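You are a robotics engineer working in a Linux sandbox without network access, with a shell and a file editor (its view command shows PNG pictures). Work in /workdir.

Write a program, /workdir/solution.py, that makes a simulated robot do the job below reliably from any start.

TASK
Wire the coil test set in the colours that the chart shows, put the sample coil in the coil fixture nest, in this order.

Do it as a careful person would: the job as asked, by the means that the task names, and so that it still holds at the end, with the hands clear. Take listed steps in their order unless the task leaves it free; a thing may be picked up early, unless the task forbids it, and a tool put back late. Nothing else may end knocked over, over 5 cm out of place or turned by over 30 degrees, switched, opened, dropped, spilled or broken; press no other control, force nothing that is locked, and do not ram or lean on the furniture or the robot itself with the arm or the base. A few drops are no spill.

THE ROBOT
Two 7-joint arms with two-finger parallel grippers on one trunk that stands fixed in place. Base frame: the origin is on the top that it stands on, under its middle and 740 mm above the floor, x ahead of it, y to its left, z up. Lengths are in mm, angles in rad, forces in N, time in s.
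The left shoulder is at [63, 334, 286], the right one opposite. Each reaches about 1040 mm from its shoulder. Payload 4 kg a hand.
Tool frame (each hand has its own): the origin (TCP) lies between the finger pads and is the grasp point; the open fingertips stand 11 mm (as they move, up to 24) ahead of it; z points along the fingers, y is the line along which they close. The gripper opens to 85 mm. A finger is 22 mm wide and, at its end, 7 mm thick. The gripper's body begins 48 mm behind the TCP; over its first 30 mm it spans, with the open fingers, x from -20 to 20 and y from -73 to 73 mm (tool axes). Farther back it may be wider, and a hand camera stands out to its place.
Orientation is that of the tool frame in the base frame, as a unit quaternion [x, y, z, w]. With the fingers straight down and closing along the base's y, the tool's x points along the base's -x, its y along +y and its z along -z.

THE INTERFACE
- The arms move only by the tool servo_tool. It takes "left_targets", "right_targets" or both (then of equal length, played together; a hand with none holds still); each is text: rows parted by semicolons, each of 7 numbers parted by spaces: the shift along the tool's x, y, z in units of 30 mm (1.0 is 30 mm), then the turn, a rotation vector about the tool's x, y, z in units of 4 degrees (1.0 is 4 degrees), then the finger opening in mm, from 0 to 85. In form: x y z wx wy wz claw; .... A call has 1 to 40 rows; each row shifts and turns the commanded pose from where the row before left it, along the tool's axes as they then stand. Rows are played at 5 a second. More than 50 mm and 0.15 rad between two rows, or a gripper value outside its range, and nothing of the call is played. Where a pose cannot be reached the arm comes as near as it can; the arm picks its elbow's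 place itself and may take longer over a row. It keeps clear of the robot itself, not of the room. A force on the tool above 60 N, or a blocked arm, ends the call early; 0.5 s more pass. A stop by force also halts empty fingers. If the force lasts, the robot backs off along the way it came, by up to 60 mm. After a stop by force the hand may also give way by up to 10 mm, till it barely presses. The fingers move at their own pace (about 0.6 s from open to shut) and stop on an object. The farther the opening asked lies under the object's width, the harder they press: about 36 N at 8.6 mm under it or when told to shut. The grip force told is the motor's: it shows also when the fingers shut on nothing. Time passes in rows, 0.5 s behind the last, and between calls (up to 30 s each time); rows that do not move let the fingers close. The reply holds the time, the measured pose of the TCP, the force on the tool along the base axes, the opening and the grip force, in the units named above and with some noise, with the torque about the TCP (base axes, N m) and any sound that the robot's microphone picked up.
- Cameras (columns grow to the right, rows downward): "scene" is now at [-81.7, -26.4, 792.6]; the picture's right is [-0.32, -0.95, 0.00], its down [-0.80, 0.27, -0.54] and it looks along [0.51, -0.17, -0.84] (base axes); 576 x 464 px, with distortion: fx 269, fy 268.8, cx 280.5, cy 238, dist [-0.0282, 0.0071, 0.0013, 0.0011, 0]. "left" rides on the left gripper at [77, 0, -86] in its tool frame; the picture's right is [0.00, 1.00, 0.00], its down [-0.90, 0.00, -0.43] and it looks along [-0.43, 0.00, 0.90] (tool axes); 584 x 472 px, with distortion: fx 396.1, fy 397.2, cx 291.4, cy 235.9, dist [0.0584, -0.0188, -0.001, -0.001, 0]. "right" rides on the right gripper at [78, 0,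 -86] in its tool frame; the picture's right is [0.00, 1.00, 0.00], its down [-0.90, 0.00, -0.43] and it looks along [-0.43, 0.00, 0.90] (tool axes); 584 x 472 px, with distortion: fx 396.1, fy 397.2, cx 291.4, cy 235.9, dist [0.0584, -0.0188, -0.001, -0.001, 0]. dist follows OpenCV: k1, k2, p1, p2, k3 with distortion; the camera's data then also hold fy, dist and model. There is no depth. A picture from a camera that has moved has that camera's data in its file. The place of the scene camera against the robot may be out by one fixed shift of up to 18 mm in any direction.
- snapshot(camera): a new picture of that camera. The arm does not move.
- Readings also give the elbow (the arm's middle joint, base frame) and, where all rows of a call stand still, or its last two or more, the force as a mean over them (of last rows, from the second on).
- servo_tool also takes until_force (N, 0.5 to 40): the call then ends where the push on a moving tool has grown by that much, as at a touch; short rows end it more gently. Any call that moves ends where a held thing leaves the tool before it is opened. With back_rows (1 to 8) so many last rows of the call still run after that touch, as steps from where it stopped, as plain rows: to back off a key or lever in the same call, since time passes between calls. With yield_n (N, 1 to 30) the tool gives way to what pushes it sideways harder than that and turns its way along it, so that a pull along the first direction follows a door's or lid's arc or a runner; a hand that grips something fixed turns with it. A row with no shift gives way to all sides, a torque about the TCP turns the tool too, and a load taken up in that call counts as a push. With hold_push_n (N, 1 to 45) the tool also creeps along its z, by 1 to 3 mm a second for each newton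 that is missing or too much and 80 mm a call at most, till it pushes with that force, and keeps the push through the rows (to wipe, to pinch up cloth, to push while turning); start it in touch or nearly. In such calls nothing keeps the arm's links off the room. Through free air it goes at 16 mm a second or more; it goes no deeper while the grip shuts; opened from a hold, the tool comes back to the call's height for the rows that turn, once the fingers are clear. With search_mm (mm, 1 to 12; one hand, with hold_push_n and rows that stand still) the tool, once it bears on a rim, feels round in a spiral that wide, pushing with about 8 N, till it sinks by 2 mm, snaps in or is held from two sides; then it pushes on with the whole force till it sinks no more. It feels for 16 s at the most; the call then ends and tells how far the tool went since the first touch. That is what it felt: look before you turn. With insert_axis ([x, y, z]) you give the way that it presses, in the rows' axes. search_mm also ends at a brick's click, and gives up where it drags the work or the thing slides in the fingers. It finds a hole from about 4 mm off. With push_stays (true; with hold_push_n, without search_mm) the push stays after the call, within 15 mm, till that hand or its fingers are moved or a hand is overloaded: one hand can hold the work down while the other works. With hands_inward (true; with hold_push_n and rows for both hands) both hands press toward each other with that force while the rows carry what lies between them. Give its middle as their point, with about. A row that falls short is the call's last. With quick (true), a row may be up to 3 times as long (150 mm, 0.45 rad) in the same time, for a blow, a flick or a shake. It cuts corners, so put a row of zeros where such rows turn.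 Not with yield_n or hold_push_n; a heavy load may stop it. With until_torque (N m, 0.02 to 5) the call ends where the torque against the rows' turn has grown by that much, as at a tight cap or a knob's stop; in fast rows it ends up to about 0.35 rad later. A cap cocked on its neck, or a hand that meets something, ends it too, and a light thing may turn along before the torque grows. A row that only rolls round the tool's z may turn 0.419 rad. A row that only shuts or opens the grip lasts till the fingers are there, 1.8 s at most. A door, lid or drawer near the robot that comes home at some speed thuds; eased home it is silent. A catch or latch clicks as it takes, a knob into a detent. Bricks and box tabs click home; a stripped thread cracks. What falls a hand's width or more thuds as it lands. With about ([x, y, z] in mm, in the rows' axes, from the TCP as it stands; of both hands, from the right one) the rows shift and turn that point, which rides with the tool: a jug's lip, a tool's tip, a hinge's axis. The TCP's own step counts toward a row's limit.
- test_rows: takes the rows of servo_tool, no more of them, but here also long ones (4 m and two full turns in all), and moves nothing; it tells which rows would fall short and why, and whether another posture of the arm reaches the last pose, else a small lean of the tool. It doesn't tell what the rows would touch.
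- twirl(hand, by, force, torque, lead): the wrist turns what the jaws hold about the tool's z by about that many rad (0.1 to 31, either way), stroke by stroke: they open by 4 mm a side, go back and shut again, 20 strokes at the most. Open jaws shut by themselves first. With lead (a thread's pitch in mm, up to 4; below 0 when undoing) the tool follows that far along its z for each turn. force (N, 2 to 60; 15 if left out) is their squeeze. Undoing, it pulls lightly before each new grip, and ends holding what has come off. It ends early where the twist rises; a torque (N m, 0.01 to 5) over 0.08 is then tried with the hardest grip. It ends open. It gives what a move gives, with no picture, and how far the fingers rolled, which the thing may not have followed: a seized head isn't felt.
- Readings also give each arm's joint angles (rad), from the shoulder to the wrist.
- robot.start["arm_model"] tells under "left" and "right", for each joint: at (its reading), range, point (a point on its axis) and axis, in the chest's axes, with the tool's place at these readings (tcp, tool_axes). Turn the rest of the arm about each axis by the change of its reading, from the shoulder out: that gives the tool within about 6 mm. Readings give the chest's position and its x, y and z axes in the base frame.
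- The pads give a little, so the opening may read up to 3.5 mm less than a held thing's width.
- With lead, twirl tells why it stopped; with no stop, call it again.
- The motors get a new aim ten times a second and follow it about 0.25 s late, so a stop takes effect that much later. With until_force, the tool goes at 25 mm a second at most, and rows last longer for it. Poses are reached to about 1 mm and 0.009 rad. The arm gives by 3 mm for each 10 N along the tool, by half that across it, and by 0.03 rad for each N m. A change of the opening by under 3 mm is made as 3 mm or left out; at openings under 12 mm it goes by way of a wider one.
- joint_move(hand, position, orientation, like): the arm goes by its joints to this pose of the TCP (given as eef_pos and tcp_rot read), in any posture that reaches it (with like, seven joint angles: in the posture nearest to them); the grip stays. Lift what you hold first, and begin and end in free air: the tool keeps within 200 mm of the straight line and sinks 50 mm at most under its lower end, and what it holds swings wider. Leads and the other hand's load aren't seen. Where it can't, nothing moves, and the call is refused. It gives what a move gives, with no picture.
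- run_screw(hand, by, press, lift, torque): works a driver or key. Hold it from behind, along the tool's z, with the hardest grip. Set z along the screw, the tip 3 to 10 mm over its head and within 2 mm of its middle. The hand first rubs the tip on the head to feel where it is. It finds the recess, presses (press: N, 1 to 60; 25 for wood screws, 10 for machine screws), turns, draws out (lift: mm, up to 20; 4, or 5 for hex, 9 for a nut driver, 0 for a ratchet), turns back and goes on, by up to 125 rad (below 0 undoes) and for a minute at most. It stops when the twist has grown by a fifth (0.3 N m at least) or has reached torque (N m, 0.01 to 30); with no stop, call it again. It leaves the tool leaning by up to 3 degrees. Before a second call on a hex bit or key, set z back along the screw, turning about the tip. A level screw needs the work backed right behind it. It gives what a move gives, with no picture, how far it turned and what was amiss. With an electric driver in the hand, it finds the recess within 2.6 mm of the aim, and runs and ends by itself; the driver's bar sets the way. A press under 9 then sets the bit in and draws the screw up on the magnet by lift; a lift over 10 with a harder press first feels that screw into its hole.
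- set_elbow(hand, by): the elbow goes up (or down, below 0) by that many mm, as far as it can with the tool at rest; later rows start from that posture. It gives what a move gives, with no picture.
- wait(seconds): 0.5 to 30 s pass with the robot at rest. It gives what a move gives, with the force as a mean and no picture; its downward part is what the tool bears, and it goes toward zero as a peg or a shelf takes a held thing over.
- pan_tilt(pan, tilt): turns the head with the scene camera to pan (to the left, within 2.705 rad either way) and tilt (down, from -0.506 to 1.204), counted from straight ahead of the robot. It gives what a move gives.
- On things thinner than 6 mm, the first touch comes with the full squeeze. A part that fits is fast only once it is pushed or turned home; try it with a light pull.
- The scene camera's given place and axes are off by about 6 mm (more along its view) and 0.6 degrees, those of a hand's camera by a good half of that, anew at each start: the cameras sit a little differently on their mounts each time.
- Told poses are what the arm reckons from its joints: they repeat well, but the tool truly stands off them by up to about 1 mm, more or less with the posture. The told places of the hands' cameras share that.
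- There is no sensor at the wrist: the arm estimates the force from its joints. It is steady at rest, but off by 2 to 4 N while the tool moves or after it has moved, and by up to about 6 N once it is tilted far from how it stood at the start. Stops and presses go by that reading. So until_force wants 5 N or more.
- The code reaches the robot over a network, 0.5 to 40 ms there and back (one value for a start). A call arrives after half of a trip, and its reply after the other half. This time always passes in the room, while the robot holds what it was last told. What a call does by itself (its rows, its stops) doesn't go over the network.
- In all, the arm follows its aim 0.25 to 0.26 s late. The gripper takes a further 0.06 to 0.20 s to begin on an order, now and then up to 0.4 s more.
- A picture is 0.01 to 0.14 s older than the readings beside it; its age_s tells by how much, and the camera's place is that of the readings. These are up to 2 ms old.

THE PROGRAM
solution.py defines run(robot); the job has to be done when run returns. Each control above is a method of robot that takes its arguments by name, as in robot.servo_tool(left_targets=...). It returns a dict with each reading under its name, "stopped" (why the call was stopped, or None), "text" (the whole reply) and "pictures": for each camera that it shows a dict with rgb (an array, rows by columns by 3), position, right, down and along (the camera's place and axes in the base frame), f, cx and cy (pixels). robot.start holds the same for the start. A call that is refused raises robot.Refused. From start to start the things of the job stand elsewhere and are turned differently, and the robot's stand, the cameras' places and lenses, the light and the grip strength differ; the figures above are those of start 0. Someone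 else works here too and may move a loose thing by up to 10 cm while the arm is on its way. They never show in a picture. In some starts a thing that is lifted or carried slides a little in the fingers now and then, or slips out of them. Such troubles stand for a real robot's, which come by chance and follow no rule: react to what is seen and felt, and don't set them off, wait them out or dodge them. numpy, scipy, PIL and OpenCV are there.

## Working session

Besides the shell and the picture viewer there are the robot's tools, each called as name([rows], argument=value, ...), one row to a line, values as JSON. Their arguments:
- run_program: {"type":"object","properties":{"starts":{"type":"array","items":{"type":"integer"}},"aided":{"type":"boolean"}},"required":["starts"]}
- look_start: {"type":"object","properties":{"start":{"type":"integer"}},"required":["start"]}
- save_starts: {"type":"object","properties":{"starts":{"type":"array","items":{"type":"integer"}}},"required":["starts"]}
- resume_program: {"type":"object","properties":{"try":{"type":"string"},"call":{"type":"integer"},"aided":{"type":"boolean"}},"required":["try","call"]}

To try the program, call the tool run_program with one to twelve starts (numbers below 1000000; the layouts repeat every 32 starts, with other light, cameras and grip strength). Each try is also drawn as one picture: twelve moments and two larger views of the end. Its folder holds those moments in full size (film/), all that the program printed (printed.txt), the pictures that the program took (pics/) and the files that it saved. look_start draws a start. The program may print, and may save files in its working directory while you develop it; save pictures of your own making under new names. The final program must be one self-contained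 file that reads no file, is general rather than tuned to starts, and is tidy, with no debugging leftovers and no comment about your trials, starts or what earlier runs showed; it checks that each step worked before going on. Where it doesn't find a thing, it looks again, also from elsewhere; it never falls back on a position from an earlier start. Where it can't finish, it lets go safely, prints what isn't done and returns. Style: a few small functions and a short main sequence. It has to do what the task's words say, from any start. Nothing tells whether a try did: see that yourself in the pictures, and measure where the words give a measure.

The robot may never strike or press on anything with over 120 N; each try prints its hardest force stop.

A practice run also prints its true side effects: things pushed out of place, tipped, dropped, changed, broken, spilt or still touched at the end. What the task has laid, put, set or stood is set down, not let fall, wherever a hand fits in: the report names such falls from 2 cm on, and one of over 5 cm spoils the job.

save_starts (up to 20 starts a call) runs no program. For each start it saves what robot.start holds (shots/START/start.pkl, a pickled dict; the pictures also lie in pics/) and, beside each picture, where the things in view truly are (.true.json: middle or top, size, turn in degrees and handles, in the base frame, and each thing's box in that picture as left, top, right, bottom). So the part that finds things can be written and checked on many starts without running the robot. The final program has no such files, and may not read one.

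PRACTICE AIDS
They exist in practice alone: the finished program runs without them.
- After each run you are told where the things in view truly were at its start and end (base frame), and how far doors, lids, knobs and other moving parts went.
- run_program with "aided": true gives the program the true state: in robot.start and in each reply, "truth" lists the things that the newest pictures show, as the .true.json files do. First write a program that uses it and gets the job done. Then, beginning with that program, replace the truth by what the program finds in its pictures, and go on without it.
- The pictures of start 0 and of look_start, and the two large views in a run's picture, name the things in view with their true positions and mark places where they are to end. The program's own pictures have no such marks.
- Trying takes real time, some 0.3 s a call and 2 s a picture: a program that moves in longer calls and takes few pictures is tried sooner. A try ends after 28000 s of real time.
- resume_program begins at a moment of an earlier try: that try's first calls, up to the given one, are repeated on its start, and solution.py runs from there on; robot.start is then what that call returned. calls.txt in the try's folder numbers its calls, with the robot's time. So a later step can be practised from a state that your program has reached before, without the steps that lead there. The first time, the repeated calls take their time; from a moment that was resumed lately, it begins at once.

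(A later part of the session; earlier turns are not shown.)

```bash
cd /workdir && ls && wc -l src/*.py dev/*.py && cat build.sh ed.py
```

```text
__pycache__
build.sh
cal0.pkl
cal0.py
cam0.py
dev
dv.py
e1.py
e2.py
e3.py
e4.py
ed.py
ev.py
feat.py
kin0.py
lib0.py
mont.py
pics
runs
said.py
sd.sh
shots
solution.py
src
sstat.py
start0
t.py
t2.py
t3.py
t4.py
t5.py
undef.py
v
  255 src/a_base.py
  225 src/b_hand.py
  120 src/c_setup.py
  189 src/d_sight.py
  212 src/e_survey.py
  158 src/f_plan.py
  278 src/g_wire.py
   92 src/h_coil.py
   14 src/z_main.py
   37 dev/collect.py
   38 dev/log.py
   18 dev/pull.py
   20 dev/run.py
 1656 total
#!/bin/bash
# build.sh [devfile...]: concatenates the sources and optional dev hooks into solution.py
cd /workdir; cat src/*.py "$@" > solution.py; python3 -m py_compile solution.py
def sub(f,a,b,cnt=1):
    f='/workdir/src/'+f; s=open(f).read(); assert a in s,(f,a); open(f,'w').write(s.replace(a,b,cnt))
def swap(f,first,nxt,text):
    """replace from the text `first` up to the text `nxt` (None: to the end)"""
    f='/workdir/src/'+f; s=open(f).read(); a=s.index(first); b=len(s) if nxt is None else s.index(nxt,a+1)
    open(f,'w').write(s[:a]+text+s[b:])
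```

```bash
cd /workdir && cat src/a_base.py src/b_hand.py
```

```text
"""Wires the coil test set as its chart shows, then puts the sample coil in the fixture's nest.

The arm on the side of the leads does the work. Places are given in the bench frame: x runs along
the row of sockets from left to right, y points into the sockets, z is the height over the bench.
"""
from dataclasses import dataclass, replace
from functools import cache, cached_property
from itertools import combinations, product

import cv2
import numpy as np
from scipy import ndimage
from scipy.optimize import least_squares, minimize
from scipy.spatial.transform import Rotation

UP = np.array([0.0, 0.0, 1.0])
INWARD = np.array([0.0, 1.0, 0.0])
COLOURS = ("red", "yellow", "green", "blue", "black")
HUES = {"red": 0.0, "yellow": 48.0, "green": 133.0, "blue": 220.0}
CASE_TOP = 64.0  # height of the instruments
OPEN = 85.0
SHUT = 0.0
TRAVEL_Z = 170.0  # the empty hand changes its posture at this height or above


class Unfinished(Exception):
    """The job can't be taken any further."""


# ---------------------------------------------------------------- geometry

def vec(*values):
    return np.array(values, float)


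def norm(vector):
    return np.linalg.norm(vector, axis=-1)


def turn(vector):
    """Rotation matrix of a rotation vector."""
    return cv2.Rodrigues(np.asarray(vector, float))[0]


def turn_between(first, second):
    """Rotation vector, in the first frame's axes, that leads to the second frame."""
    return Rotation.from_matrix(first.T @ second).as_rotvec()


def level(heading):
    return vec(np.cos(heading), np.sin(heading), 0.0)


def heading_of(vector):
    return np.arctan2(vector[1], vector[0])


def wrap(angle, period=2 * np.pi):
    return (angle + period / 2) % period - period / 2


def disc(diameter):
    return cv2.getStructuringElement(cv2.MORPH_ELLIPSE, (diameter, diameter))


def opened(mask, diameter):
    return cv2.morphologyEx(mask.astype(np.uint8), cv2.MORPH_OPEN, disc(diameter)) > 0


def grown(mask, diameter):
    return cv2.dilate(mask.astype(np.uint8), disc(diameter)) > 0


def largest_blob(mask):
    labels, count = ndimage.label(mask)
    return labels == 1 + np.argmax(np.bincount(labels.ravel())[1:]) if count else mask


def attitude(heading, lean=0.0, roll=0.0, flipped=False):
    """Tool axes with the fingers down, leaning forward along a heading and rolled about it (rad).

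    The camera is behind the fingers and looks ahead; flipped, it is ahead and looks back.
    """
    ahead = level(heading)
    z = np.sin(lean) * ahead - np.cos(lean) * UP
    x = (np.cos(lean) * ahead + np.sin(lean) * UP) * (1 if flipped else -1)
    return turn(roll * ahead) @ np.column_stack([x, np.cross(z, x), z])


@dataclass
class Pose:
    at: np.ndarray
    axes: np.ndarray

    def __call__(self, points):
        """Points of this frame, in the outer frame."""
        return self.at + np.asarray(points, float) @ self.axes.T

    def __matmul__(self, other):
        return Pose(self(other.at), self.axes @ other.axes)

    def __add__(self, shift):
        return Pose(self.at + shift, self.axes)

    def __sub__(self, shift):
        return self + -shift

    def inverse(self):
        return Pose(-self.at @ self.axes, self.axes.T)

    def toward(self, other, share):
        return Pose(self.at + share * (other.at - self.at),
                    self.axes @ turn(share * turn_between(self.axes, other.axes)))

    def at_height(self, z):
        return self + (z - self.at[2]) * UP


def small_move(values):
    """Pose of a shift (mm) followed by a rotation vector."""
    return Pose(np.asarray(values[:3], float), turn(values[3:6]))


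def lattice(*values):
    """All points whose coordinates are taken from the given lists."""
    return np.array(list(product(*values)), float)


def circle(radius, z, count=36):
    return np.array([radius * level(2 * np.pi * k / count) + z * UP for k in range(count)])


def climb(score, start, steps):
    """The values near `start` with the highest score."""
    best = vec(*start)
    for scale in (1.0, 0.5):
        simplex = np.vstack([best, best + scale * np.diag(steps)])
        best = minimize(lambda values: -score(values), best, method="Nelder-Mead",
                        options=dict(initial_simplex=simplex, xatol=0.02, fatol=1e-4, maxfev=250)).x
    return best


class Grid:
    """A raster on a plane: a corner, and the steps from column to column and from row to row."""

    def __init__(self, corner, across, down, columns, rows):
        self.corner, self.across, self.down = vec(*corner), vec(*across), vec(*down)
        self.shape, self.step = (int(rows), int(columns)), norm(self.across)

    @classmethod
    def flat(cls, low, high, z, step):
        return cls((low[0], low[1], z), (step, 0, 0), (0, step, 0),
                   (high[0] - low[0]) / step, (high[1] - low[1]) / step)

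    def point(self, row, column):
        return self.corner + np.multiply.outer(row, self.down) + np.multiply.outer(column, self.across)

    def points(self):
        return self.point(*np.indices(self.shape))

    def cells(self, points):
        """Row and column indices of the cells nearest to the points."""
        offset = (np.asarray(points) - self.corner) / self.step ** 2
        return tuple(np.clip(np.rint(offset @ axis).astype(int), 0, size - 1)
                     for axis, size in zip((self.down, self.across), self.shape))


class View:
    """A picture with the pose of its camera, and the pixels that are left out of account."""

    def __init__(self, picture, camera, hidden=None):
        self.picture, self.camera, self.rgb = picture, camera, picture["rgb"]
        self.hidden = np.zeros(self.rgb.shape[:2], bool) if hidden is None else hidden

    def without(self, mask):
        return View(self.picture, self.camera, self.hidden | mask)

    def project(self, points):
        local = self.camera.inverse()(points)
        flat = np.clip(local[..., :2] / np.maximum(local[..., 2:], 1.0), -1.5, 1.5)
        x, y, pic = flat[..., 0], flat[..., 1], self.picture
        k1, k2, p1, p2, k3 = pic.get("dist", np.zeros(5))
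        r2 = x * x + y * y
        gain = 1 + r2 * (k1 + r2 * (k2 + r2 * k3))
        column = x * gain + 2 * p1 * x * y + p2 * (r2 + 2 * x * x)
        row = y * gain + 2 * p2 * x * y + p1 * (r2 + 2 * y * y)
        return np.stack([pic["cx"] + pic["f"] * column, pic["cy"] + pic.get("fy", pic["f"]) * row], -1)

    def sample(self, image, points):
        """Values of a picture-sized image at a list or raster of points in space; 0 outside the picture."""
        pixels = np.float32(self.project(points))
        values = cv2.remap(np.asarray(image, np.float32), pixels.reshape(-1, *pixels.shape[-2:]), None,
                           cv2.INTER_LINEAR)
        return values.reshape(pixels.shape[:-1] + image.shape[2:])

    def sees(self, points):
        return self.sample(self.free, points) > 0.99

    def rays(self):
        """The direction in which each pixel looks."""
        pic = self.picture
        lens = np.array([[pic["f"], 0, pic["cx"]], [0, pic.get("fy", pic["f"]), pic["cy"]], [0, 0, 1]])
        pixels = np.float32(np.indices(self.hidden.shape)[::-1].reshape(2, -1).T)
        flat = cv2.undistortPoints(pixels[:, None], lens, vec(*pic.get("dist", np.zeros(5))))
        return np.insert(flat.reshape(*self.hidden.shape, 2), 2, 1.0, axis=-1) @ self.camera.axes.T

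    def box(self, low, high):
        """Mask of the pixels that show an upright box."""
        spans = (np.array([low, high]) - self.camera.at)[:, None, None] / (self.rays() + 1e-9)
        return np.maximum(spans.min(0).max(-1), 0) < spans.max(0).min(-1)

    def outline(self, points):
        """Mask of the pixels covered by the convex hull of some points in space."""
        mask = np.zeros(self.rgb.shape[:2], np.uint8)
        cv2.fillConvexPoly(mask, cv2.convexHull(np.rint(self.project(points)).astype(np.int32)), 1)
        return mask > 0

    @cached_property
    def free(self):
        return np.float32(~self.hidden)

    @cached_property
    def hsv(self):
        """Hue, saturation and value, with the grey parts made neutral and of value 1."""
        rgb = cv2.GaussianBlur(np.float32(self.rgb), (0, 0), 0.7)
        grey = (np.ptp(rgb, axis=-1) < 0.27 * rgb.max(-1)) & (rgb.max(-1) > 45) & ~self.hidden
        rgb /= np.median(rgb[grey], axis=0) if grey.any() else 100.0
        return cv2.split(cv2.cvtColor(rgb, cv2.COLOR_RGB2HSV))

    @cached_property
    def shade(self):
        """The brightness against that of the surroundings."""
        levels = np.uint8(np.clip(100 * np.where(self.hidden, 1.0, self.hsv[2]), 5, 255))
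        window = int(24 * self.picture["f"] / max(self.camera.at[2], 100)) | 1  # 96 mm of the bench
        around = cv2.blur(np.float32(cv2.medianBlur(levels[::4, ::4].copy(), window)), (3, 3))
        return 100 * self.hsv[2] / cv2.resize(around, levels.shape[::-1])

    @cached_property
    def inks(self):
        """For each colour, how strongly each pixel shows it, from 0 to 1."""
        hue, saturation, value = self.hsv
        vivid = np.clip(np.minimum(saturation / 0.5 - 0.35, saturation * value / 0.35), 0, 1)
        inks = {colour: vivid * np.clip(3.5 - np.abs(wrap(hue - own, 360)) / 7, 0, 1) for colour, own in HUES.items()}
        inks["black"] = np.clip((0.85 - self.shade) / 0.5, 0, 1) * np.clip(1 - 2 * cv2.dilate(vivid, disc(3)), 0, 1)
        return {colour: ink * self.free for colour, ink in inks.items()}

    @cached_property
    def uncovered(self):
        """For each colour, how far each pixel is neither hidden nor taken by a thing of another colour."""
        others = {colour: sum(self.inks[other] for other in HUES if other != colour) for colour in COLOURS}
        return {colour: self.free * np.clip(1 - 2 * cv2.dilate(ink, disc(3)), 0, 1) for colour, ink in others.items()}


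def camera_of(picture):
    return Pose(vec(*picture["position"]), np.column_stack([picture[k] for k in ("right", "down", "along")]))


# ---------------------------------------------------------------- the arm

UPPER_ARM, FOREARM, WRIST_TO_TCP = 421.0, 314.5, 309.5
JOINT_LIMITS = vec(2.9, 2.1, 2.6, 2.47, 2.5, 1.95, 2.9)  # a little inside the true ones
SWIVELS = np.radians(np.arange(-60, 61, 10))
HAND_CORNERS = np.vstack([lattice((0,), (-25, 25), (20,)), lattice((0,), (-65, 0, 65), (-60,)), (95, 0, -90)])
FINGER_HALF_WIDTH = 11.0
FINGER_THICKNESS = 7.5
# Sections through a finger and its links: distance from the tip, half width, thickness.
FINGER_SECTIONS = ((0, 11, 7.5), (18, 11, 8.5), (30, 12, 17), (42, 14, 28), (52, 19, 33))


def tip_reach(opening):
    """How far the fingertips stand ahead of the TCP at an opening."""
    return np.sqrt(57.5 ** 2 - (opening / 2 - 5.7) ** 2) - 33.2


def finger_sections(opening, side):
    """Corners of each section through one finger, in tool axes."""
    return [lattice((-half, half), (side * opening / 2, side * (opening / 2 + thick)),
                        (tip_reach(opening) - back,)) for back, half, thick in FINGER_SECTIONS]


@cache
def hand_points(opening):
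    """Points on the outside of the fingers, the gripper's body and the camera, in tool axes."""
    parts = []
    for side in (-1, 1):
        sections = finger_sections(opening, side) + [lattice((-19, 19), (side * 20, side * 67), (-66,))]
        parts += [a + share * (b - a) for a, b in zip(sections, sections[1:]) for share in (0, 0.33, 0.67)]
    parts.append(lattice((-20, 0, 20), (-67, -33, 0, 33, 67), (-66, -85)))
    parts.append(lattice((-40, 0, 40), (-44, 0, 44), (-85, -140)))
    parts.append(lattice((60, 96), (-22, 0, 22), (-78, -115)))
    return np.vstack(parts)


def euler_zyz(matrices):
    """Angles of z-y-z turns, the middle one positive, for a stack of rotation matrices."""
    return (np.arctan2(matrices[:, 1, 2], matrices[:, 0, 2]), np.arccos(np.clip(matrices[:, 2, 2], -1, 1)),
            np.arctan2(matrices[:, 2, 1], -matrices[:, 2, 0]))


def postures(shoulder, mirror, pose):
    """Joint angles that reach a pose (base frame) for each swivel of the elbow, and the strain of each."""
    line = pose((0, 0, -WRIST_TO_TCP)) - shoulder
    span = norm(line)
    if not 230 < span < UPPER_ARM + FOREARM - 5:
        return np.zeros((len(SWIVELS), 7)), np.full(len(SWIVELS), np.inf)
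    line = line / span
    side = np.cross(UP, line) / norm(np.cross(UP, line))
    hinge = np.outer(np.cos(SWIVELS), side) + np.outer(np.sin(SWIVELS), np.cross(line, side))
    rise = np.arccos((UPPER_ARM ** 2 + span ** 2 - FOREARM ** 2) / (2 * UPPER_ARM * span))
    upper = np.cos(rise) * line + np.sin(rise) * np.cross(line, hinge)
    fore = (span * line - UPPER_ARM * upper) / FOREARM
    q1, q2, q3 = euler_zyz(np.stack([np.cross(hinge, upper), hinge, upper], -1))
    back = np.abs(q3) > 2.0
    q1, q2, q3 = wrap(q1 + np.pi * back), np.where(back, -q2, q2), wrap(q3 + np.pi * back)
    q4 = np.arccos(np.sum(upper * fore, -1))
    q5, q6, q7 = euler_zyz(np.stack([np.cross(hinge, fore), hinge, fore], 1) @ (pose.axes * (-1, -1, 1)))
    joints = np.column_stack([mirror * q1, q2, -mirror * q3, q4, -mirror * q5, q6, -mirror * q7])
    margins = np.column_stack([JOINT_LIMITS - np.abs(joints), q6 - 0.25, upper[:, 2] - 0.05])
    strain = SWIVELS ** 2 + np.sum(np.clip(1 - margins / 0.3, 0, None) ** 2, -1)
    return joints, np.where(margins.min(-1) < 0, np.inf, strain)


class Hand:
    """One arm with its gripper and camera. Poses are given in `frame`."""

    def __init__(self, robot, side, frame):
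        self.robot, self.side, self.frame = robot, side, frame
        self.mount = small_move(np.zeros(6))  # the camera's true seat against the told one
        self.reading, self.claw = robot.start, OPEN
        self.aim = self.pose
        self.told_seat = (frame @ self.pose).inverse() @ camera_of(robot.start["pictures"][side])
        joint = vec(*robot.start["arm_model"][side]["point"][0]) + robot.start["chest position"]
        self.foot, self.shoulder = joint * (1, 1, 0), vec(joint[0], joint[1], robot.start["chest position"][2])

    def read(self, name):
        return self.reading[f"{self.side}_{name}"]

    @property
    def pose(self):
        told = Pose(vec(*self.read("eef_pos")), Rotation.from_quat(self.read("tcp_rot")).as_matrix())
        return self.frame.inverse() @ told

    @property
    def width(self):
        return self.read("gripper_width")

    @property
    def force(self):
        return vec(*self.reading.get(f"{self.side}_mean force", self.read("force"))) @ self.frame.axes

    def heard(self, sound):
        return sound in self.reading.get("heard", "")

    def shift_frame(self, change):
        self.frame, self.aim = self.frame @ change, change.inverse() @ self.aim

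    def plan(self, *poses):
        """The strain of passing through some poses, and the best joint angles for the first."""
        total, first, last = 0.0, None, None
        for pose in poses:
            joints, strain = postures(self.shoulder, 1 if self.side == "right" else -1, self.frame @ pose)
            corners = (self.frame @ pose)(HAND_CORNERS) - self.foot
            if np.any(norm(corners[:, :2]) < np.where(corners[:, 2] > 180, 90, 60)):  # the arm's own column
                strain += np.inf
            if last is not None:
                strain = np.where(np.abs(joints - last)[:, [0, 4, 6]].max(-1) < 2.2, strain, np.inf)
            last = joints[np.argmin(strain)]
            total, first = max(total, strain.min()), last if first is None else first
            if total == np.inf:
                break
        return total, first

    def rows(self, poses, step):
        """Rows that lead from the present aim through the poses, `step` mm at a time at most."""
        rows, last = [], self.aim
        for pose in poses:
            spin = turn_between(last.axes, pose.axes)
            count = int(np.ceil(max(norm(pose.at - last.at) / step, norm(spin) / min(0.14, step / 200), 0.5)))
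            for k in range(count):
                shift = (pose.at - last.at) @ last.toward(pose, k / count).axes
                rows.append([*shift / count / 30, *spin / count / np.radians(4), self.claw])
            last = pose
        return rows

    def targets(self, rows):
        return {f"{self.side}_targets": "; ".join(" ".join(f"{v:.4f}" for v in row) for row in rows)}

    def play(self, rows, **options):
        """Play rows; False if the call was stopped or fell short."""
        for first in range(0, len(rows), 40):
            self.reading = self.robot.servo_tool(**self.targets(rows[first:first + 40]), **options)
            if self.reading["stopped"] or "out of reach" in self.reading["text"]:
                self.aim = self.pose
                return False
        return True

    def arrived(self, pose):
        return norm(self.pose.at - pose.at) < 4 and norm(turn_between(self.pose.axes, pose.axes)) < 0.04

    def move(self, *poses, step=40.0, **options):
        """Go through the poses on straight lines; True if nothing cut the move short."""
        if not self.play(self.rows(poses, step) + [[0] * 6 + [self.claw]] * 2, **options):
            return self.arrived(poses[-1]) and not options
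        self.aim = poses[-1]
        return True

    def grip(self, opening):
        self.claw = opening
        self.play([[0] * 6 + [opening]])
        return self.width

    def swing(self, pose, joints):
        """Go to a pose in free air by the joints, into the posture nearest to the given one."""
        goal = self.frame @ pose
        try:
            self.reading = self.robot.joint_move(
                hand=self.side, position=goal.at.tolist(), like=joints.tolist(),
                orientation=Rotation.from_matrix(goal.axes).as_quat().tolist())
        except self.robot.Refused:
            return False
        self.aim = pose if self.arrived(pose) else self.pose
        return self.arrived(pose)

    def travel(self, pose, joints=None):
        """Take the empty hand over everything on the bench to a pose, in a good posture."""
        joints = self.plan(pose)[1] if joints is None else joints
        if np.abs(joints - self.read("joint angles")).max() < 0.9 and min(self.aim.at[2], pose.at[2]) > 80:
            if self.move(pose):
                return True
        if self.aim.at[2] < TRAVEL_Z - 5:
            self.move(self.aim.at_height(TRAVEL_Z))
        high = pose.at_height(max(pose.at[2], TRAVEL_Z))
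        if self.swing(high, joints) or self.rest() and (self.swing(high, joints) or self.move(high)):
            return self.arrived(pose) or self.move(pose)
        return False

    def rest(self):
        """Go to a place in free air from which the arm can set out in any direction."""
        pose = self.frame.inverse() @ Pose(self.foot * (1, 0.85, 0) + (350, 0, 300),
                                           attitude(-np.sign(self.foot[1]) * np.pi / 2))
        return self.swing(pose, self.plan(pose)[1]) or self.move(pose)

    def look(self):
        picture = self.robot.snapshot(camera=self.side)["pictures"][self.side]
        view = View(picture, self.frame.inverse() @ camera_of(picture) @ self.mount)
        return view.without(self.finger_mask(view))

    def finger_mask(self, view):
        hidden = np.zeros(view.rgb.shape[:2], bool)
        for side in (-1, 1):
            sections = finger_sections(self.width, side) + [lattice((-19, 19), (side * 20, side * 75), (-45,))]
            hidden |= view.outline(self.pose(np.vstack(sections[:3])))
            hidden |= view.outline(self.pose(np.vstack(sections[1:])))
        return grown(hidden, 9)

    def camera_seat(self):
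        """The camera's pose in tool axes."""
        return self.told_seat @ self.mount

    def facing(self, point, axes, distance, dip=0.0):
        """The tool pose that shows a point at a distance, `dip` rad under the picture's middle."""
        return Pose(point - axes @ self.camera_seat()(distance * vec(0, np.sin(dip), np.cos(dip))), axes)

    def look_from(self, eye, point, headings=range(0, 360, 30)):
        """A picture of a point from a place, or from as near to that place as the arm gets; or None."""
        choices, seat, sight = [], self.camera_seat(), (point - eye) / norm(point - eye)
        for heading, lean in product(np.radians(headings), np.radians(range(-70, 41, 11))):
            axes = attitude(heading, lean)
            ahead = axes @ seat.axes @ vec(0, -0.12, 0.99)
            off = np.arccos(np.clip(ahead @ sight, -1, 1))
            line = sight if off < 0.3 else ahead + 0.3 / off * (sight - ahead)
            pose = Pose(point - norm(point - eye) * line / norm(line) - axes @ seat.at, axes)
            strain, joints = self.plan(pose)
            if pose(hand_points(self.claw))[:, 2].min() > 80 and pose((0, 0, -WRIST_TO_TCP))[1] < 130:
                effort = 0.4 * np.abs(joints - self.read("joint angles")).max()
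                choices.append((strain + effort + off + 6 * max(off - 0.3, 0), pose, joints))
        for cost, pose, joints in sorted(choices, key=lambda choice: choice[0])[:3]:
            if cost < np.inf and self.travel(pose, joints):
                return self.look()
        return None
```

```bash
cd /workdir && cat src/c_setup.py src/d_sight.py
```

```text
# ---------------------------------------------------------------- the test set

FIXTURE_HALF_DEPTH = 55.0
SOCKET_COUNT = 10


def spot_layout(picture):
    """A rough bench frame from a scene picture: at the blue fixture's face, facing the chart."""
    view = View(picture, camera_of(picture))
    points = Grid.flat((0, -640), (1100, 640), CASE_TOP, 4).points()
    flat = view.sample(view.rgb, points)
    red, green, blue = np.moveaxis(flat / np.median(flat[np.abs(points[..., 1]) < 300], axis=0), -1, 0)
    top = largest_blob(opened((blue > 1.5 * red + 0.05) & (blue > 1.15 * green), 3))
    if top.sum() < 450:
        return None
    middle = np.mean(np.percentile(points[top], (3, 97), axis=0), axis=0)
    printed = np.abs(np.gradient(np.log(green + 0.1), axis=1)) > 0.08  # the chart has many edges across the row
    beside = [np.all(np.abs(points - middle - (50, side * 250, 0)) < (220, 130, 1), -1) for side in (1, -1)]
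    left, right = (printed[area].mean() for area in beside)
    if max(left, right) < 1.5 * min(left, right):
        return None
    axes = turn(UP * (0.0 if left > right else np.pi))
    return Pose(middle * (1, 1, 0) - FIXTURE_HALF_DEPTH * axes[:, 1], axes)


def find_layout(robot):
    frame = spot_layout(robot.start["pictures"]["scene"])
    for pan in (0.0, -0.4, 0.4):
        if frame is None:
            robot.pan_tilt(pan=pan, tilt=1.0)
            frame = spot_layout(robot.snapshot(camera="scene")["pictures"]["scene"])
    if frame is None:
        raise Unfinished("the test set wasn't found")
    return frame


def park(hand):
    """Lift the spare hand over the chart to its own side, out of the other's way."""
    hand.move(hand.aim.at_height(440.0))
    place = hand.frame.inverse()(hand.foot + (260, 0, 440))
    if not hand.travel(min((Pose(place, attitude(heading, 0.2)) for heading in np.radians(range(0, 360, 45))),
                           key=lambda pose: hand.plan(pose)[0])):
        raise Unfinished("the spare hand is in the way")


def spot_sockets(view, face):
    """Pixels of the sockets (dark discs round a metal ring) on an upright plane near y = face."""
    grid = Grid((view.camera.at[0] - 320, face, 62), (0.5, 0, 0), (0, 0, -0.5), 1280, 128)
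    radius = np.hypot(*(np.indices((49, 49)) - 24)) / 2
    pattern = np.clip(2 * (radius - 8.75), 0, 1) + 0.8 * np.clip(1.3 - 2 * np.abs(radius - 2.85), 0, 1)
    score = cv2.matchTemplate(view.sample(view.rgb.max(-1), grid.points()),
                              cv2.GaussianBlur(pattern.astype(np.float32), (0, 0), 1), cv2.TM_CCOEFF_NORMED)
    found = []
    for row, column in np.argwhere((score == cv2.dilate(score, disc(31)))[1:-1, 1:-1] & (score[1:-1, 1:-1] > 0.86)) + 1:
        down, across = score[row - 1:row + 2, column], score[row, column - 1:column + 2]
        shift = [0.5 * (a - c) / (a - 2 * b + c - 1e-9) for a, b, c in (down, across)]
        point = grid.point(row + 24 + shift[0], column + 24 + shift[1])
        if view.sees(point + lattice((-9, 9), (0,), (-9, 9))).all():
            found.append(point)
    return found


def fit_sockets(hand, sightings, places):
    """Fit the row of sockets and the camera's seat to the sightings (told camera, picture, socket, pixel).

    Returns the row's frame, the sockets in that frame and the typical miss in pixels.
    """
    def unpack(values):
        row = Pose(vec(0, values[6], 0), turn(UP * values[7]))
        return row, np.column_stack([values[9:], np.zeros(len(places)), np.full(len(places), values[8])])

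    def misses(values):
        row, sockets = unpack(values)
        seen = [View(picture, camera @ small_move(values)).project(row(sockets[index])) - pixel
                for camera, picture, index, pixel in sightings]
        return np.concatenate([*seen, values[:3] / 30, values[3:6] / 0.03, values[6:8] / (100, 0.2)])

    start = np.r_[np.zeros(6), np.mean(places, 0)[1], 0.0, np.mean(places, 0)[2], np.array(places)[:, 0]]
    fit = least_squares(misses, start, loss="soft_l1", f_scale=0.5, x_scale="jac")
    hand.mount = small_move(fit.x)
    return (*unpack(fit.x), np.median(np.abs(fit.fun)))


def socket_viewpoints(hand):
    """Poses that show the instruments' faces: first from the front, then from all angles."""
    shots = [(0, 0, 30, 330), (0, 0, 42, 200), (-260, 0, 30, 330), (240, 0, 30, 330), (0, 0, 0, 190),
             (0, 45, 20, 220), (0, -45, 20, 220), (-330, 0, 20, 240), (200, 0, 20, 220),
             (-180, 0, 35, 380), (150, 0, 35, 380), (-380, 20, 25, 300), (330, -20, 25, 300)]
    for x, yaw, lean, distance in shots:
        poses = [hand.facing(vec(x, 0, 30), attitude(np.radians(90 + yaw), np.radians(lean), np.radians(roll)),
                             distance, dip=-0.05) for roll in (0, 15, -15, 30, -30)]
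        costs = [hand.plan(pose)[0] + 0.3 * k for k, pose in enumerate(poses)]
        if min(costs) < np.inf:
            yield poses[np.argmin(costs)]


def find_sockets(hand):
    """Find all sockets, calibrate the hand's camera on them and set the bench frame by their row."""
    places, sightings = [], []
    for count, pose in enumerate(socket_viewpoints(hand), 1):
        if not hand.travel(pose):
            continue
        view = hand.look()
        for point in spot_sockets(view, np.mean(places, 0)[1] if places else 0.0):
            gaps = [abs(point[0] - place[0]) for place in places]
            if not gaps or min(gaps) > 24:
                places.append(point)
            index = np.argmin([abs(point[0] - place[0]) for place in places])
            sightings.append((view.camera @ hand.mount.inverse(), view.picture, index, view.project(point)))
        if count < 2 or len(places) < 3:
            continue
        row, sockets, miss = fit_sockets(hand, sightings, places)
        places = list(row(sockets))
        sure = sockets[np.bincount([sighting[2] for sighting in sightings]) > (count < 11)]
        if count >= 9 and len(sure) == SOCKET_COUNT and miss < 0.6:
            hand.shift_frame(row)
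            return sure[np.argsort(sure[:, 0])]
    raise Unfinished("the sockets weren't all found")


# ---------------------------------------------------------------- finding plugs

PLUG_HALF_WIDTH, PLUG_HALF_LENGTH, PIN_LENGTH = 6.5, 16.0, 16.0
CABLE_RADIUS = 2.0
# Probes on a plug's outline, along it (toward the pin) and across it.
BODY = lattice(range(-14, 15, 2), (-4.5, -1.5, 1.5, 4.5))
FLANKS = lattice(range(-14, 15, 2), (-10.5, 10.5))
TAIL = lattice(range(-32, -17, 2), (-1, 1))
SHOULDERS = lattice(range(-24, -17), (-6, 6))
PIN = lattice(range(19, 31), (0,))
PIN_FLANKS = lattice(range(19, 31), (-3.5, 3.5))
HALF_EDGE = np.array([(u, 6.9, 0, 1) for u in range(-12, 13, 2)]
                     + [(u, 6 + u / 8, 0, 1) for u in range(-25, -17)]
                     + [(14.6, 5.5, 0.7, 0.7), (-14.6, 5.5, -0.7, 0.7)] * 3 + [(16.3, 3.2, 1, 0), (16.3, 1, 1, 0)] * 2)
EDGE = np.vstack([HALF_EDGE, HALF_EDGE * (1, -1, 1, -1)])  # places on the edge, with the outward direction


@dataclass(eq=False)
class Plug:
    colour: str
    at: np.ndarray  # the middle of its body
    heading: float
    rise: float = 0.0
    score: float = 0.0

    @property
    def pose(self):
        """Its x points along the pin."""
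        return Pose(self.at, turn(self.heading * UP) @ turn((0, -self.rise, 0)))


def probe(view, image, at, axis, probes):
    """Values of an image on the plane through a plug's axis that faces the camera; 0 where hidden."""
    across = np.cross(axis, at - view.camera.at)
    frame = np.stack(np.broadcast_arrays(axis, across / norm(across)[..., None]), -2)
    return view.sample(image, at[..., None, :] + probes @ frame)


def pin_gleam(view, at, axis):
    ridge = probe(view, view.shade, at, axis, PIN) - probe(view, view.shade, at, axis, PIN_FLANKS).reshape(
        *np.broadcast_shapes(at.shape, axis.shape)[:-1], -1, 2).max(-1)
    return np.clip(ridge, -0.1, 0.5).mean(-1)


def plug_likeness(view, colour, at, axis, seated=False):
    """Well over 1 where a plug of this colour lies so, about 0.5 on a bare cable."""
    def share(probes, least):
        seen = probe(view, view.uncovered[colour], at, axis, probes).mean(-1)
        return np.minimum(probe(view, view.inks[colour], at, axis, probes).mean(-1) / np.maximum(seen, least), 1)
    outline = -0.6 * share(FLANKS, 0.3) + 0.35 * (share(TAIL, 0.6) - share(SHOULDERS, 0.3))
    if seated:
        return share(BODY, 0.4) + outline
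    return share(BODY, 0.55) + outline - 0.35 * share(PIN, 0.3) + 0.7 * pin_gleam(view, at, axis)


def edge_contrast(view, plug, swell=0.0):
    """How well a plug's outline, widened by `swell` for the blur, follows the edges in a picture."""
    axis = plug.pose.axes[:, 0]
    image, gain = (view.shade, -2.0) if plug.colour == "black" else (view.inks[plug.colour], 1.0)
    inside, outside, beyond = (EDGE[:, :2] + (swell + out) * EDGE[:, 2:] for out in (-1.1, 1.1, 2.0))
    step = probe(view, image, plug.at, axis, inside) - probe(view, image, plug.at, axis, outside)
    seen = probe(view, view.free, plug.at, axis, beyond) > 0.99
    return np.mean(seen * np.clip(gain * step, -1, 1)) + 0.3 * pin_gleam(view, plug.at, axis)


def spot_plugs(view, grid):
    """The plugs that a picture shows lying on a grid's plane."""
    found, points = [], grid.points()
    shifts = lattice(range(-10, 11, 2), range(-10, 11, 2), (0,))[:, None]
    headings = np.radians(np.arange(0, 360, 7.5))
    axes = np.array([level(heading) for heading in headings])
    for colour in COLOURS:
        ink, seen = (view.sample(image[colour], points) for image in (view.inks, view.uncovered))
        near, wide = (cv2.GaussianBlur(ink, (0, 0), reach) / np.maximum(cv2.GaussianBlur(seen, (0, 0), reach), 0.7)
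                      for reach in (5 / grid.step, 14 / grid.step))
        peaks = (near > 0.55) & (near - wide > 0.18) & (near == cv2.dilate(near, disc(int(24 / grid.step) | 1)))
        for point in points[peaks][np.argsort(-near[peaks])[:10]]:
            scores = plug_likeness(view, colour, point + shifts, axes)
            shift, heading = np.unravel_index(np.argmax(scores), scores.shape)
            plug = Plug(colour, point + shifts[shift, 0], headings[heading], score=scores.max())
            if plug.score > 0.9 and view.sees(plug.pose(lattice((-20, 0, 16), (0,), (3,)))).all():
                found.append(plug)
    return found


def fit_plug(views, plug):
    """Refine a plug's place, with its height, from pictures taken from different places."""
    def placed(values):
        return replace(plug, at=values[:3], heading=values[3], rise=values[4])

    def score(values):
        doubt = (3e-4 * (values[2] - plug.at[2]) ** 2 + values[4] ** 2 + 0.01 * values[5] ** 2
                 + max(PLUG_HALF_WIDTH - values[2], 0))
        return np.mean([edge_contrast(view, placed(values), values[5]) for view in views]) - doubt
    best = climb(score, (*plug.at, plug.heading, 0.0, 0.2), (1.5, 1.5, 2.0, 0.07, 0.05, 0.4))
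    if best[2] < PLUG_HALF_WIDTH + 2.5:  # it lies flat on the bench
        best[2], best[4] = PLUG_HALF_WIDTH, 0.0
    return placed(best)


# ---------------------------------------------------------------- finding the coil and its nest

COIL_RADIUS, COIL_HEIGHT, COIL_PLATE = 17.7, 42.0, 12.0  # its square plate stands on short legs
NEST_FLOOR, NEST_RIM = 62.0, 74.0


def square(half, z):
    """Points along the sides of a square."""
    side = np.arange(-0.9, 1, 0.1)
    return np.vstack([lattice(side * half, (-half, half), (z,)), lattice((-half, half), side * half, (z,))])


def coil_hull(at, margin=0.0):
    return at + np.vstack([circle(COIL_RADIUS + margin, z) for z in (COIL_PLATE, COIL_HEIGHT)])


def coil_likeness(view, at):
    """Near 1 where the coil stands: a round black top, with its yellow winding seen under it."""
    top = np.vstack([circle(radius, COIL_HEIGHT) for radius in (9, 12, 15)])
    black, around = (view.sample(view.inks["black"], at + ring).mean() for ring in (top, circle(24, COIL_HEIGHT)))
    winding = view.outline(coil_hull(at, -2)) & ~view.outline(at + circle(COIL_RADIUS + 1, COIL_HEIGHT))
    yellow = (view.inks["yellow"][winding].sum() + 5) / (winding.sum() + 10)
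    return black - around - 0.5 + min(yellow, 0.5)


def spot_coil(view, grid):
    """The likeliest place of the coil on a grid's plane, after its likeness."""
    ink = view.sample(view.inks["black"], grid.points() + COIL_HEIGHT * UP)
    near, wide = (cv2.GaussianBlur(ink, (0, 0), reach / grid.step) for reach in (9, 25))
    peaks = (near - wide > 0.25) & (near - wide == cv2.dilate(near - wide, disc(9)))
    places = [at + shift for at in grid.points()[peaks][:12] for shift in lattice(*[(-3, 0, 3)] * 2, (0,))]
    return max(((coil_likeness(view, at), at) for at in places), key=lambda pair: pair[0], default=(0.0, None))


def darkening(view, inside, outside):
    """How much darker the points inside an outline are than those outside, where both are seen."""
    inner, outer = (np.minimum(view.sample(view.shade, points), 1) for points in (inside, outside))
    return np.mean((view.sees(inside) & view.sees(outside)) * (outer - inner))


def fit_coil(views, guess):
    """The coil's pose: its place by its round top, its turn by its square plate."""
    def top_fit(values):
        rings = [values + circle(COIL_RADIUS + out, COIL_HEIGHT, 72) for out in (-1.2, 1.2)]
        return np.mean([darkening(view, *rings) for view in views]) - 0.002 * (values[2] - guess[2]) ** 2

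    def plate_fit(angle):
        sides = [Pose(at, turn(angle * UP))(square(18.7 + out, COIL_PLATE)) for out in (-1.5, 1.5)]
        return sum(darkening(view, *sides) for view in around)

    at = np.r_[climb(top_fit, guess, (2, 2, 2))[:2], guess[2]]
    around = [view.without(view.outline(coil_hull(at, 0.5))) for view in views]
    angles = np.radians(np.arange(90))
    scores = ndimage.gaussian_filter1d([plate_fit(angle) for angle in angles], 3, mode="wrap")
    return Pose(at, turn(angles[np.argmax(scores)] * UP))


def fit_nest(view, guess):
    """The middle of the nest's floor, found by its pale square rim; None if it isn't there."""
    grid = Grid.flat(guess - 60, guess + 60, NEST_RIM, 0.5)
    away = np.abs(np.indices((129, 129)) - 64).max(0) / 2
    pale = view.sample(view.rgb[..., 0], grid.points())
    score = cv2.matchTemplate(pale, np.float32(np.abs(away - 23) < 2.5), cv2.TM_CCOEFF_NORMED)
    row, column = np.unravel_index(np.argmax(score), score.shape)
    return grid.point(row + 64, column + 64) + (NEST_FLOOR - NEST_RIM) * UP if score.max() > 0.5 else None


# ---------------------------------------------------------------- reading the chart

def chart_colours(view):
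    """The colours of the chart's row of dots from left to right, or None if they can't be read."""
    _, saturation, value = view.hsv
    inks = dict(view.inks, black=0.5 * (1 - saturation))
    marks = cv2.morphologyEx(value * (1 - saturation), cv2.MORPH_BLACKHAT, disc(25))
    blots = cv2.morphologyEx(marks, cv2.MORPH_OPEN, disc(7))
    labels, count = ndimage.label((blots > 0.4) & (blots > 0.85 * cv2.dilate(blots, disc(11))) & ~view.hidden)
    dots = np.array(ndimage.center_of_mass(blots, labels, range(1, count + 1)))
    rightward = np.diff(view.project(view.camera((0, 0, 300)) + lattice((0, 10), (0,), (0,))), axis=0)[0, ::-1]
    for first, last in combinations(dots, 2):
        along = (last - first) / norm(last - first)
        row = dots[np.abs((dots - first) @ (along[1], -along[0])) < 3]
        if len(row) == SOCKET_COUNT and abs(along @ rightward) > 0.9 * norm(rightward):
            spots = np.rint(row[np.argsort(row @ rightward)]).astype(int)
            colours = [max(COLOURS, key=lambda colour: inks[colour][r - 2:r + 3, c - 2:c + 3].sum()) for r, c in spots]
            if all(colours.count(colour) == 2 for colour in COLOURS):
                return colours
    return None
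```

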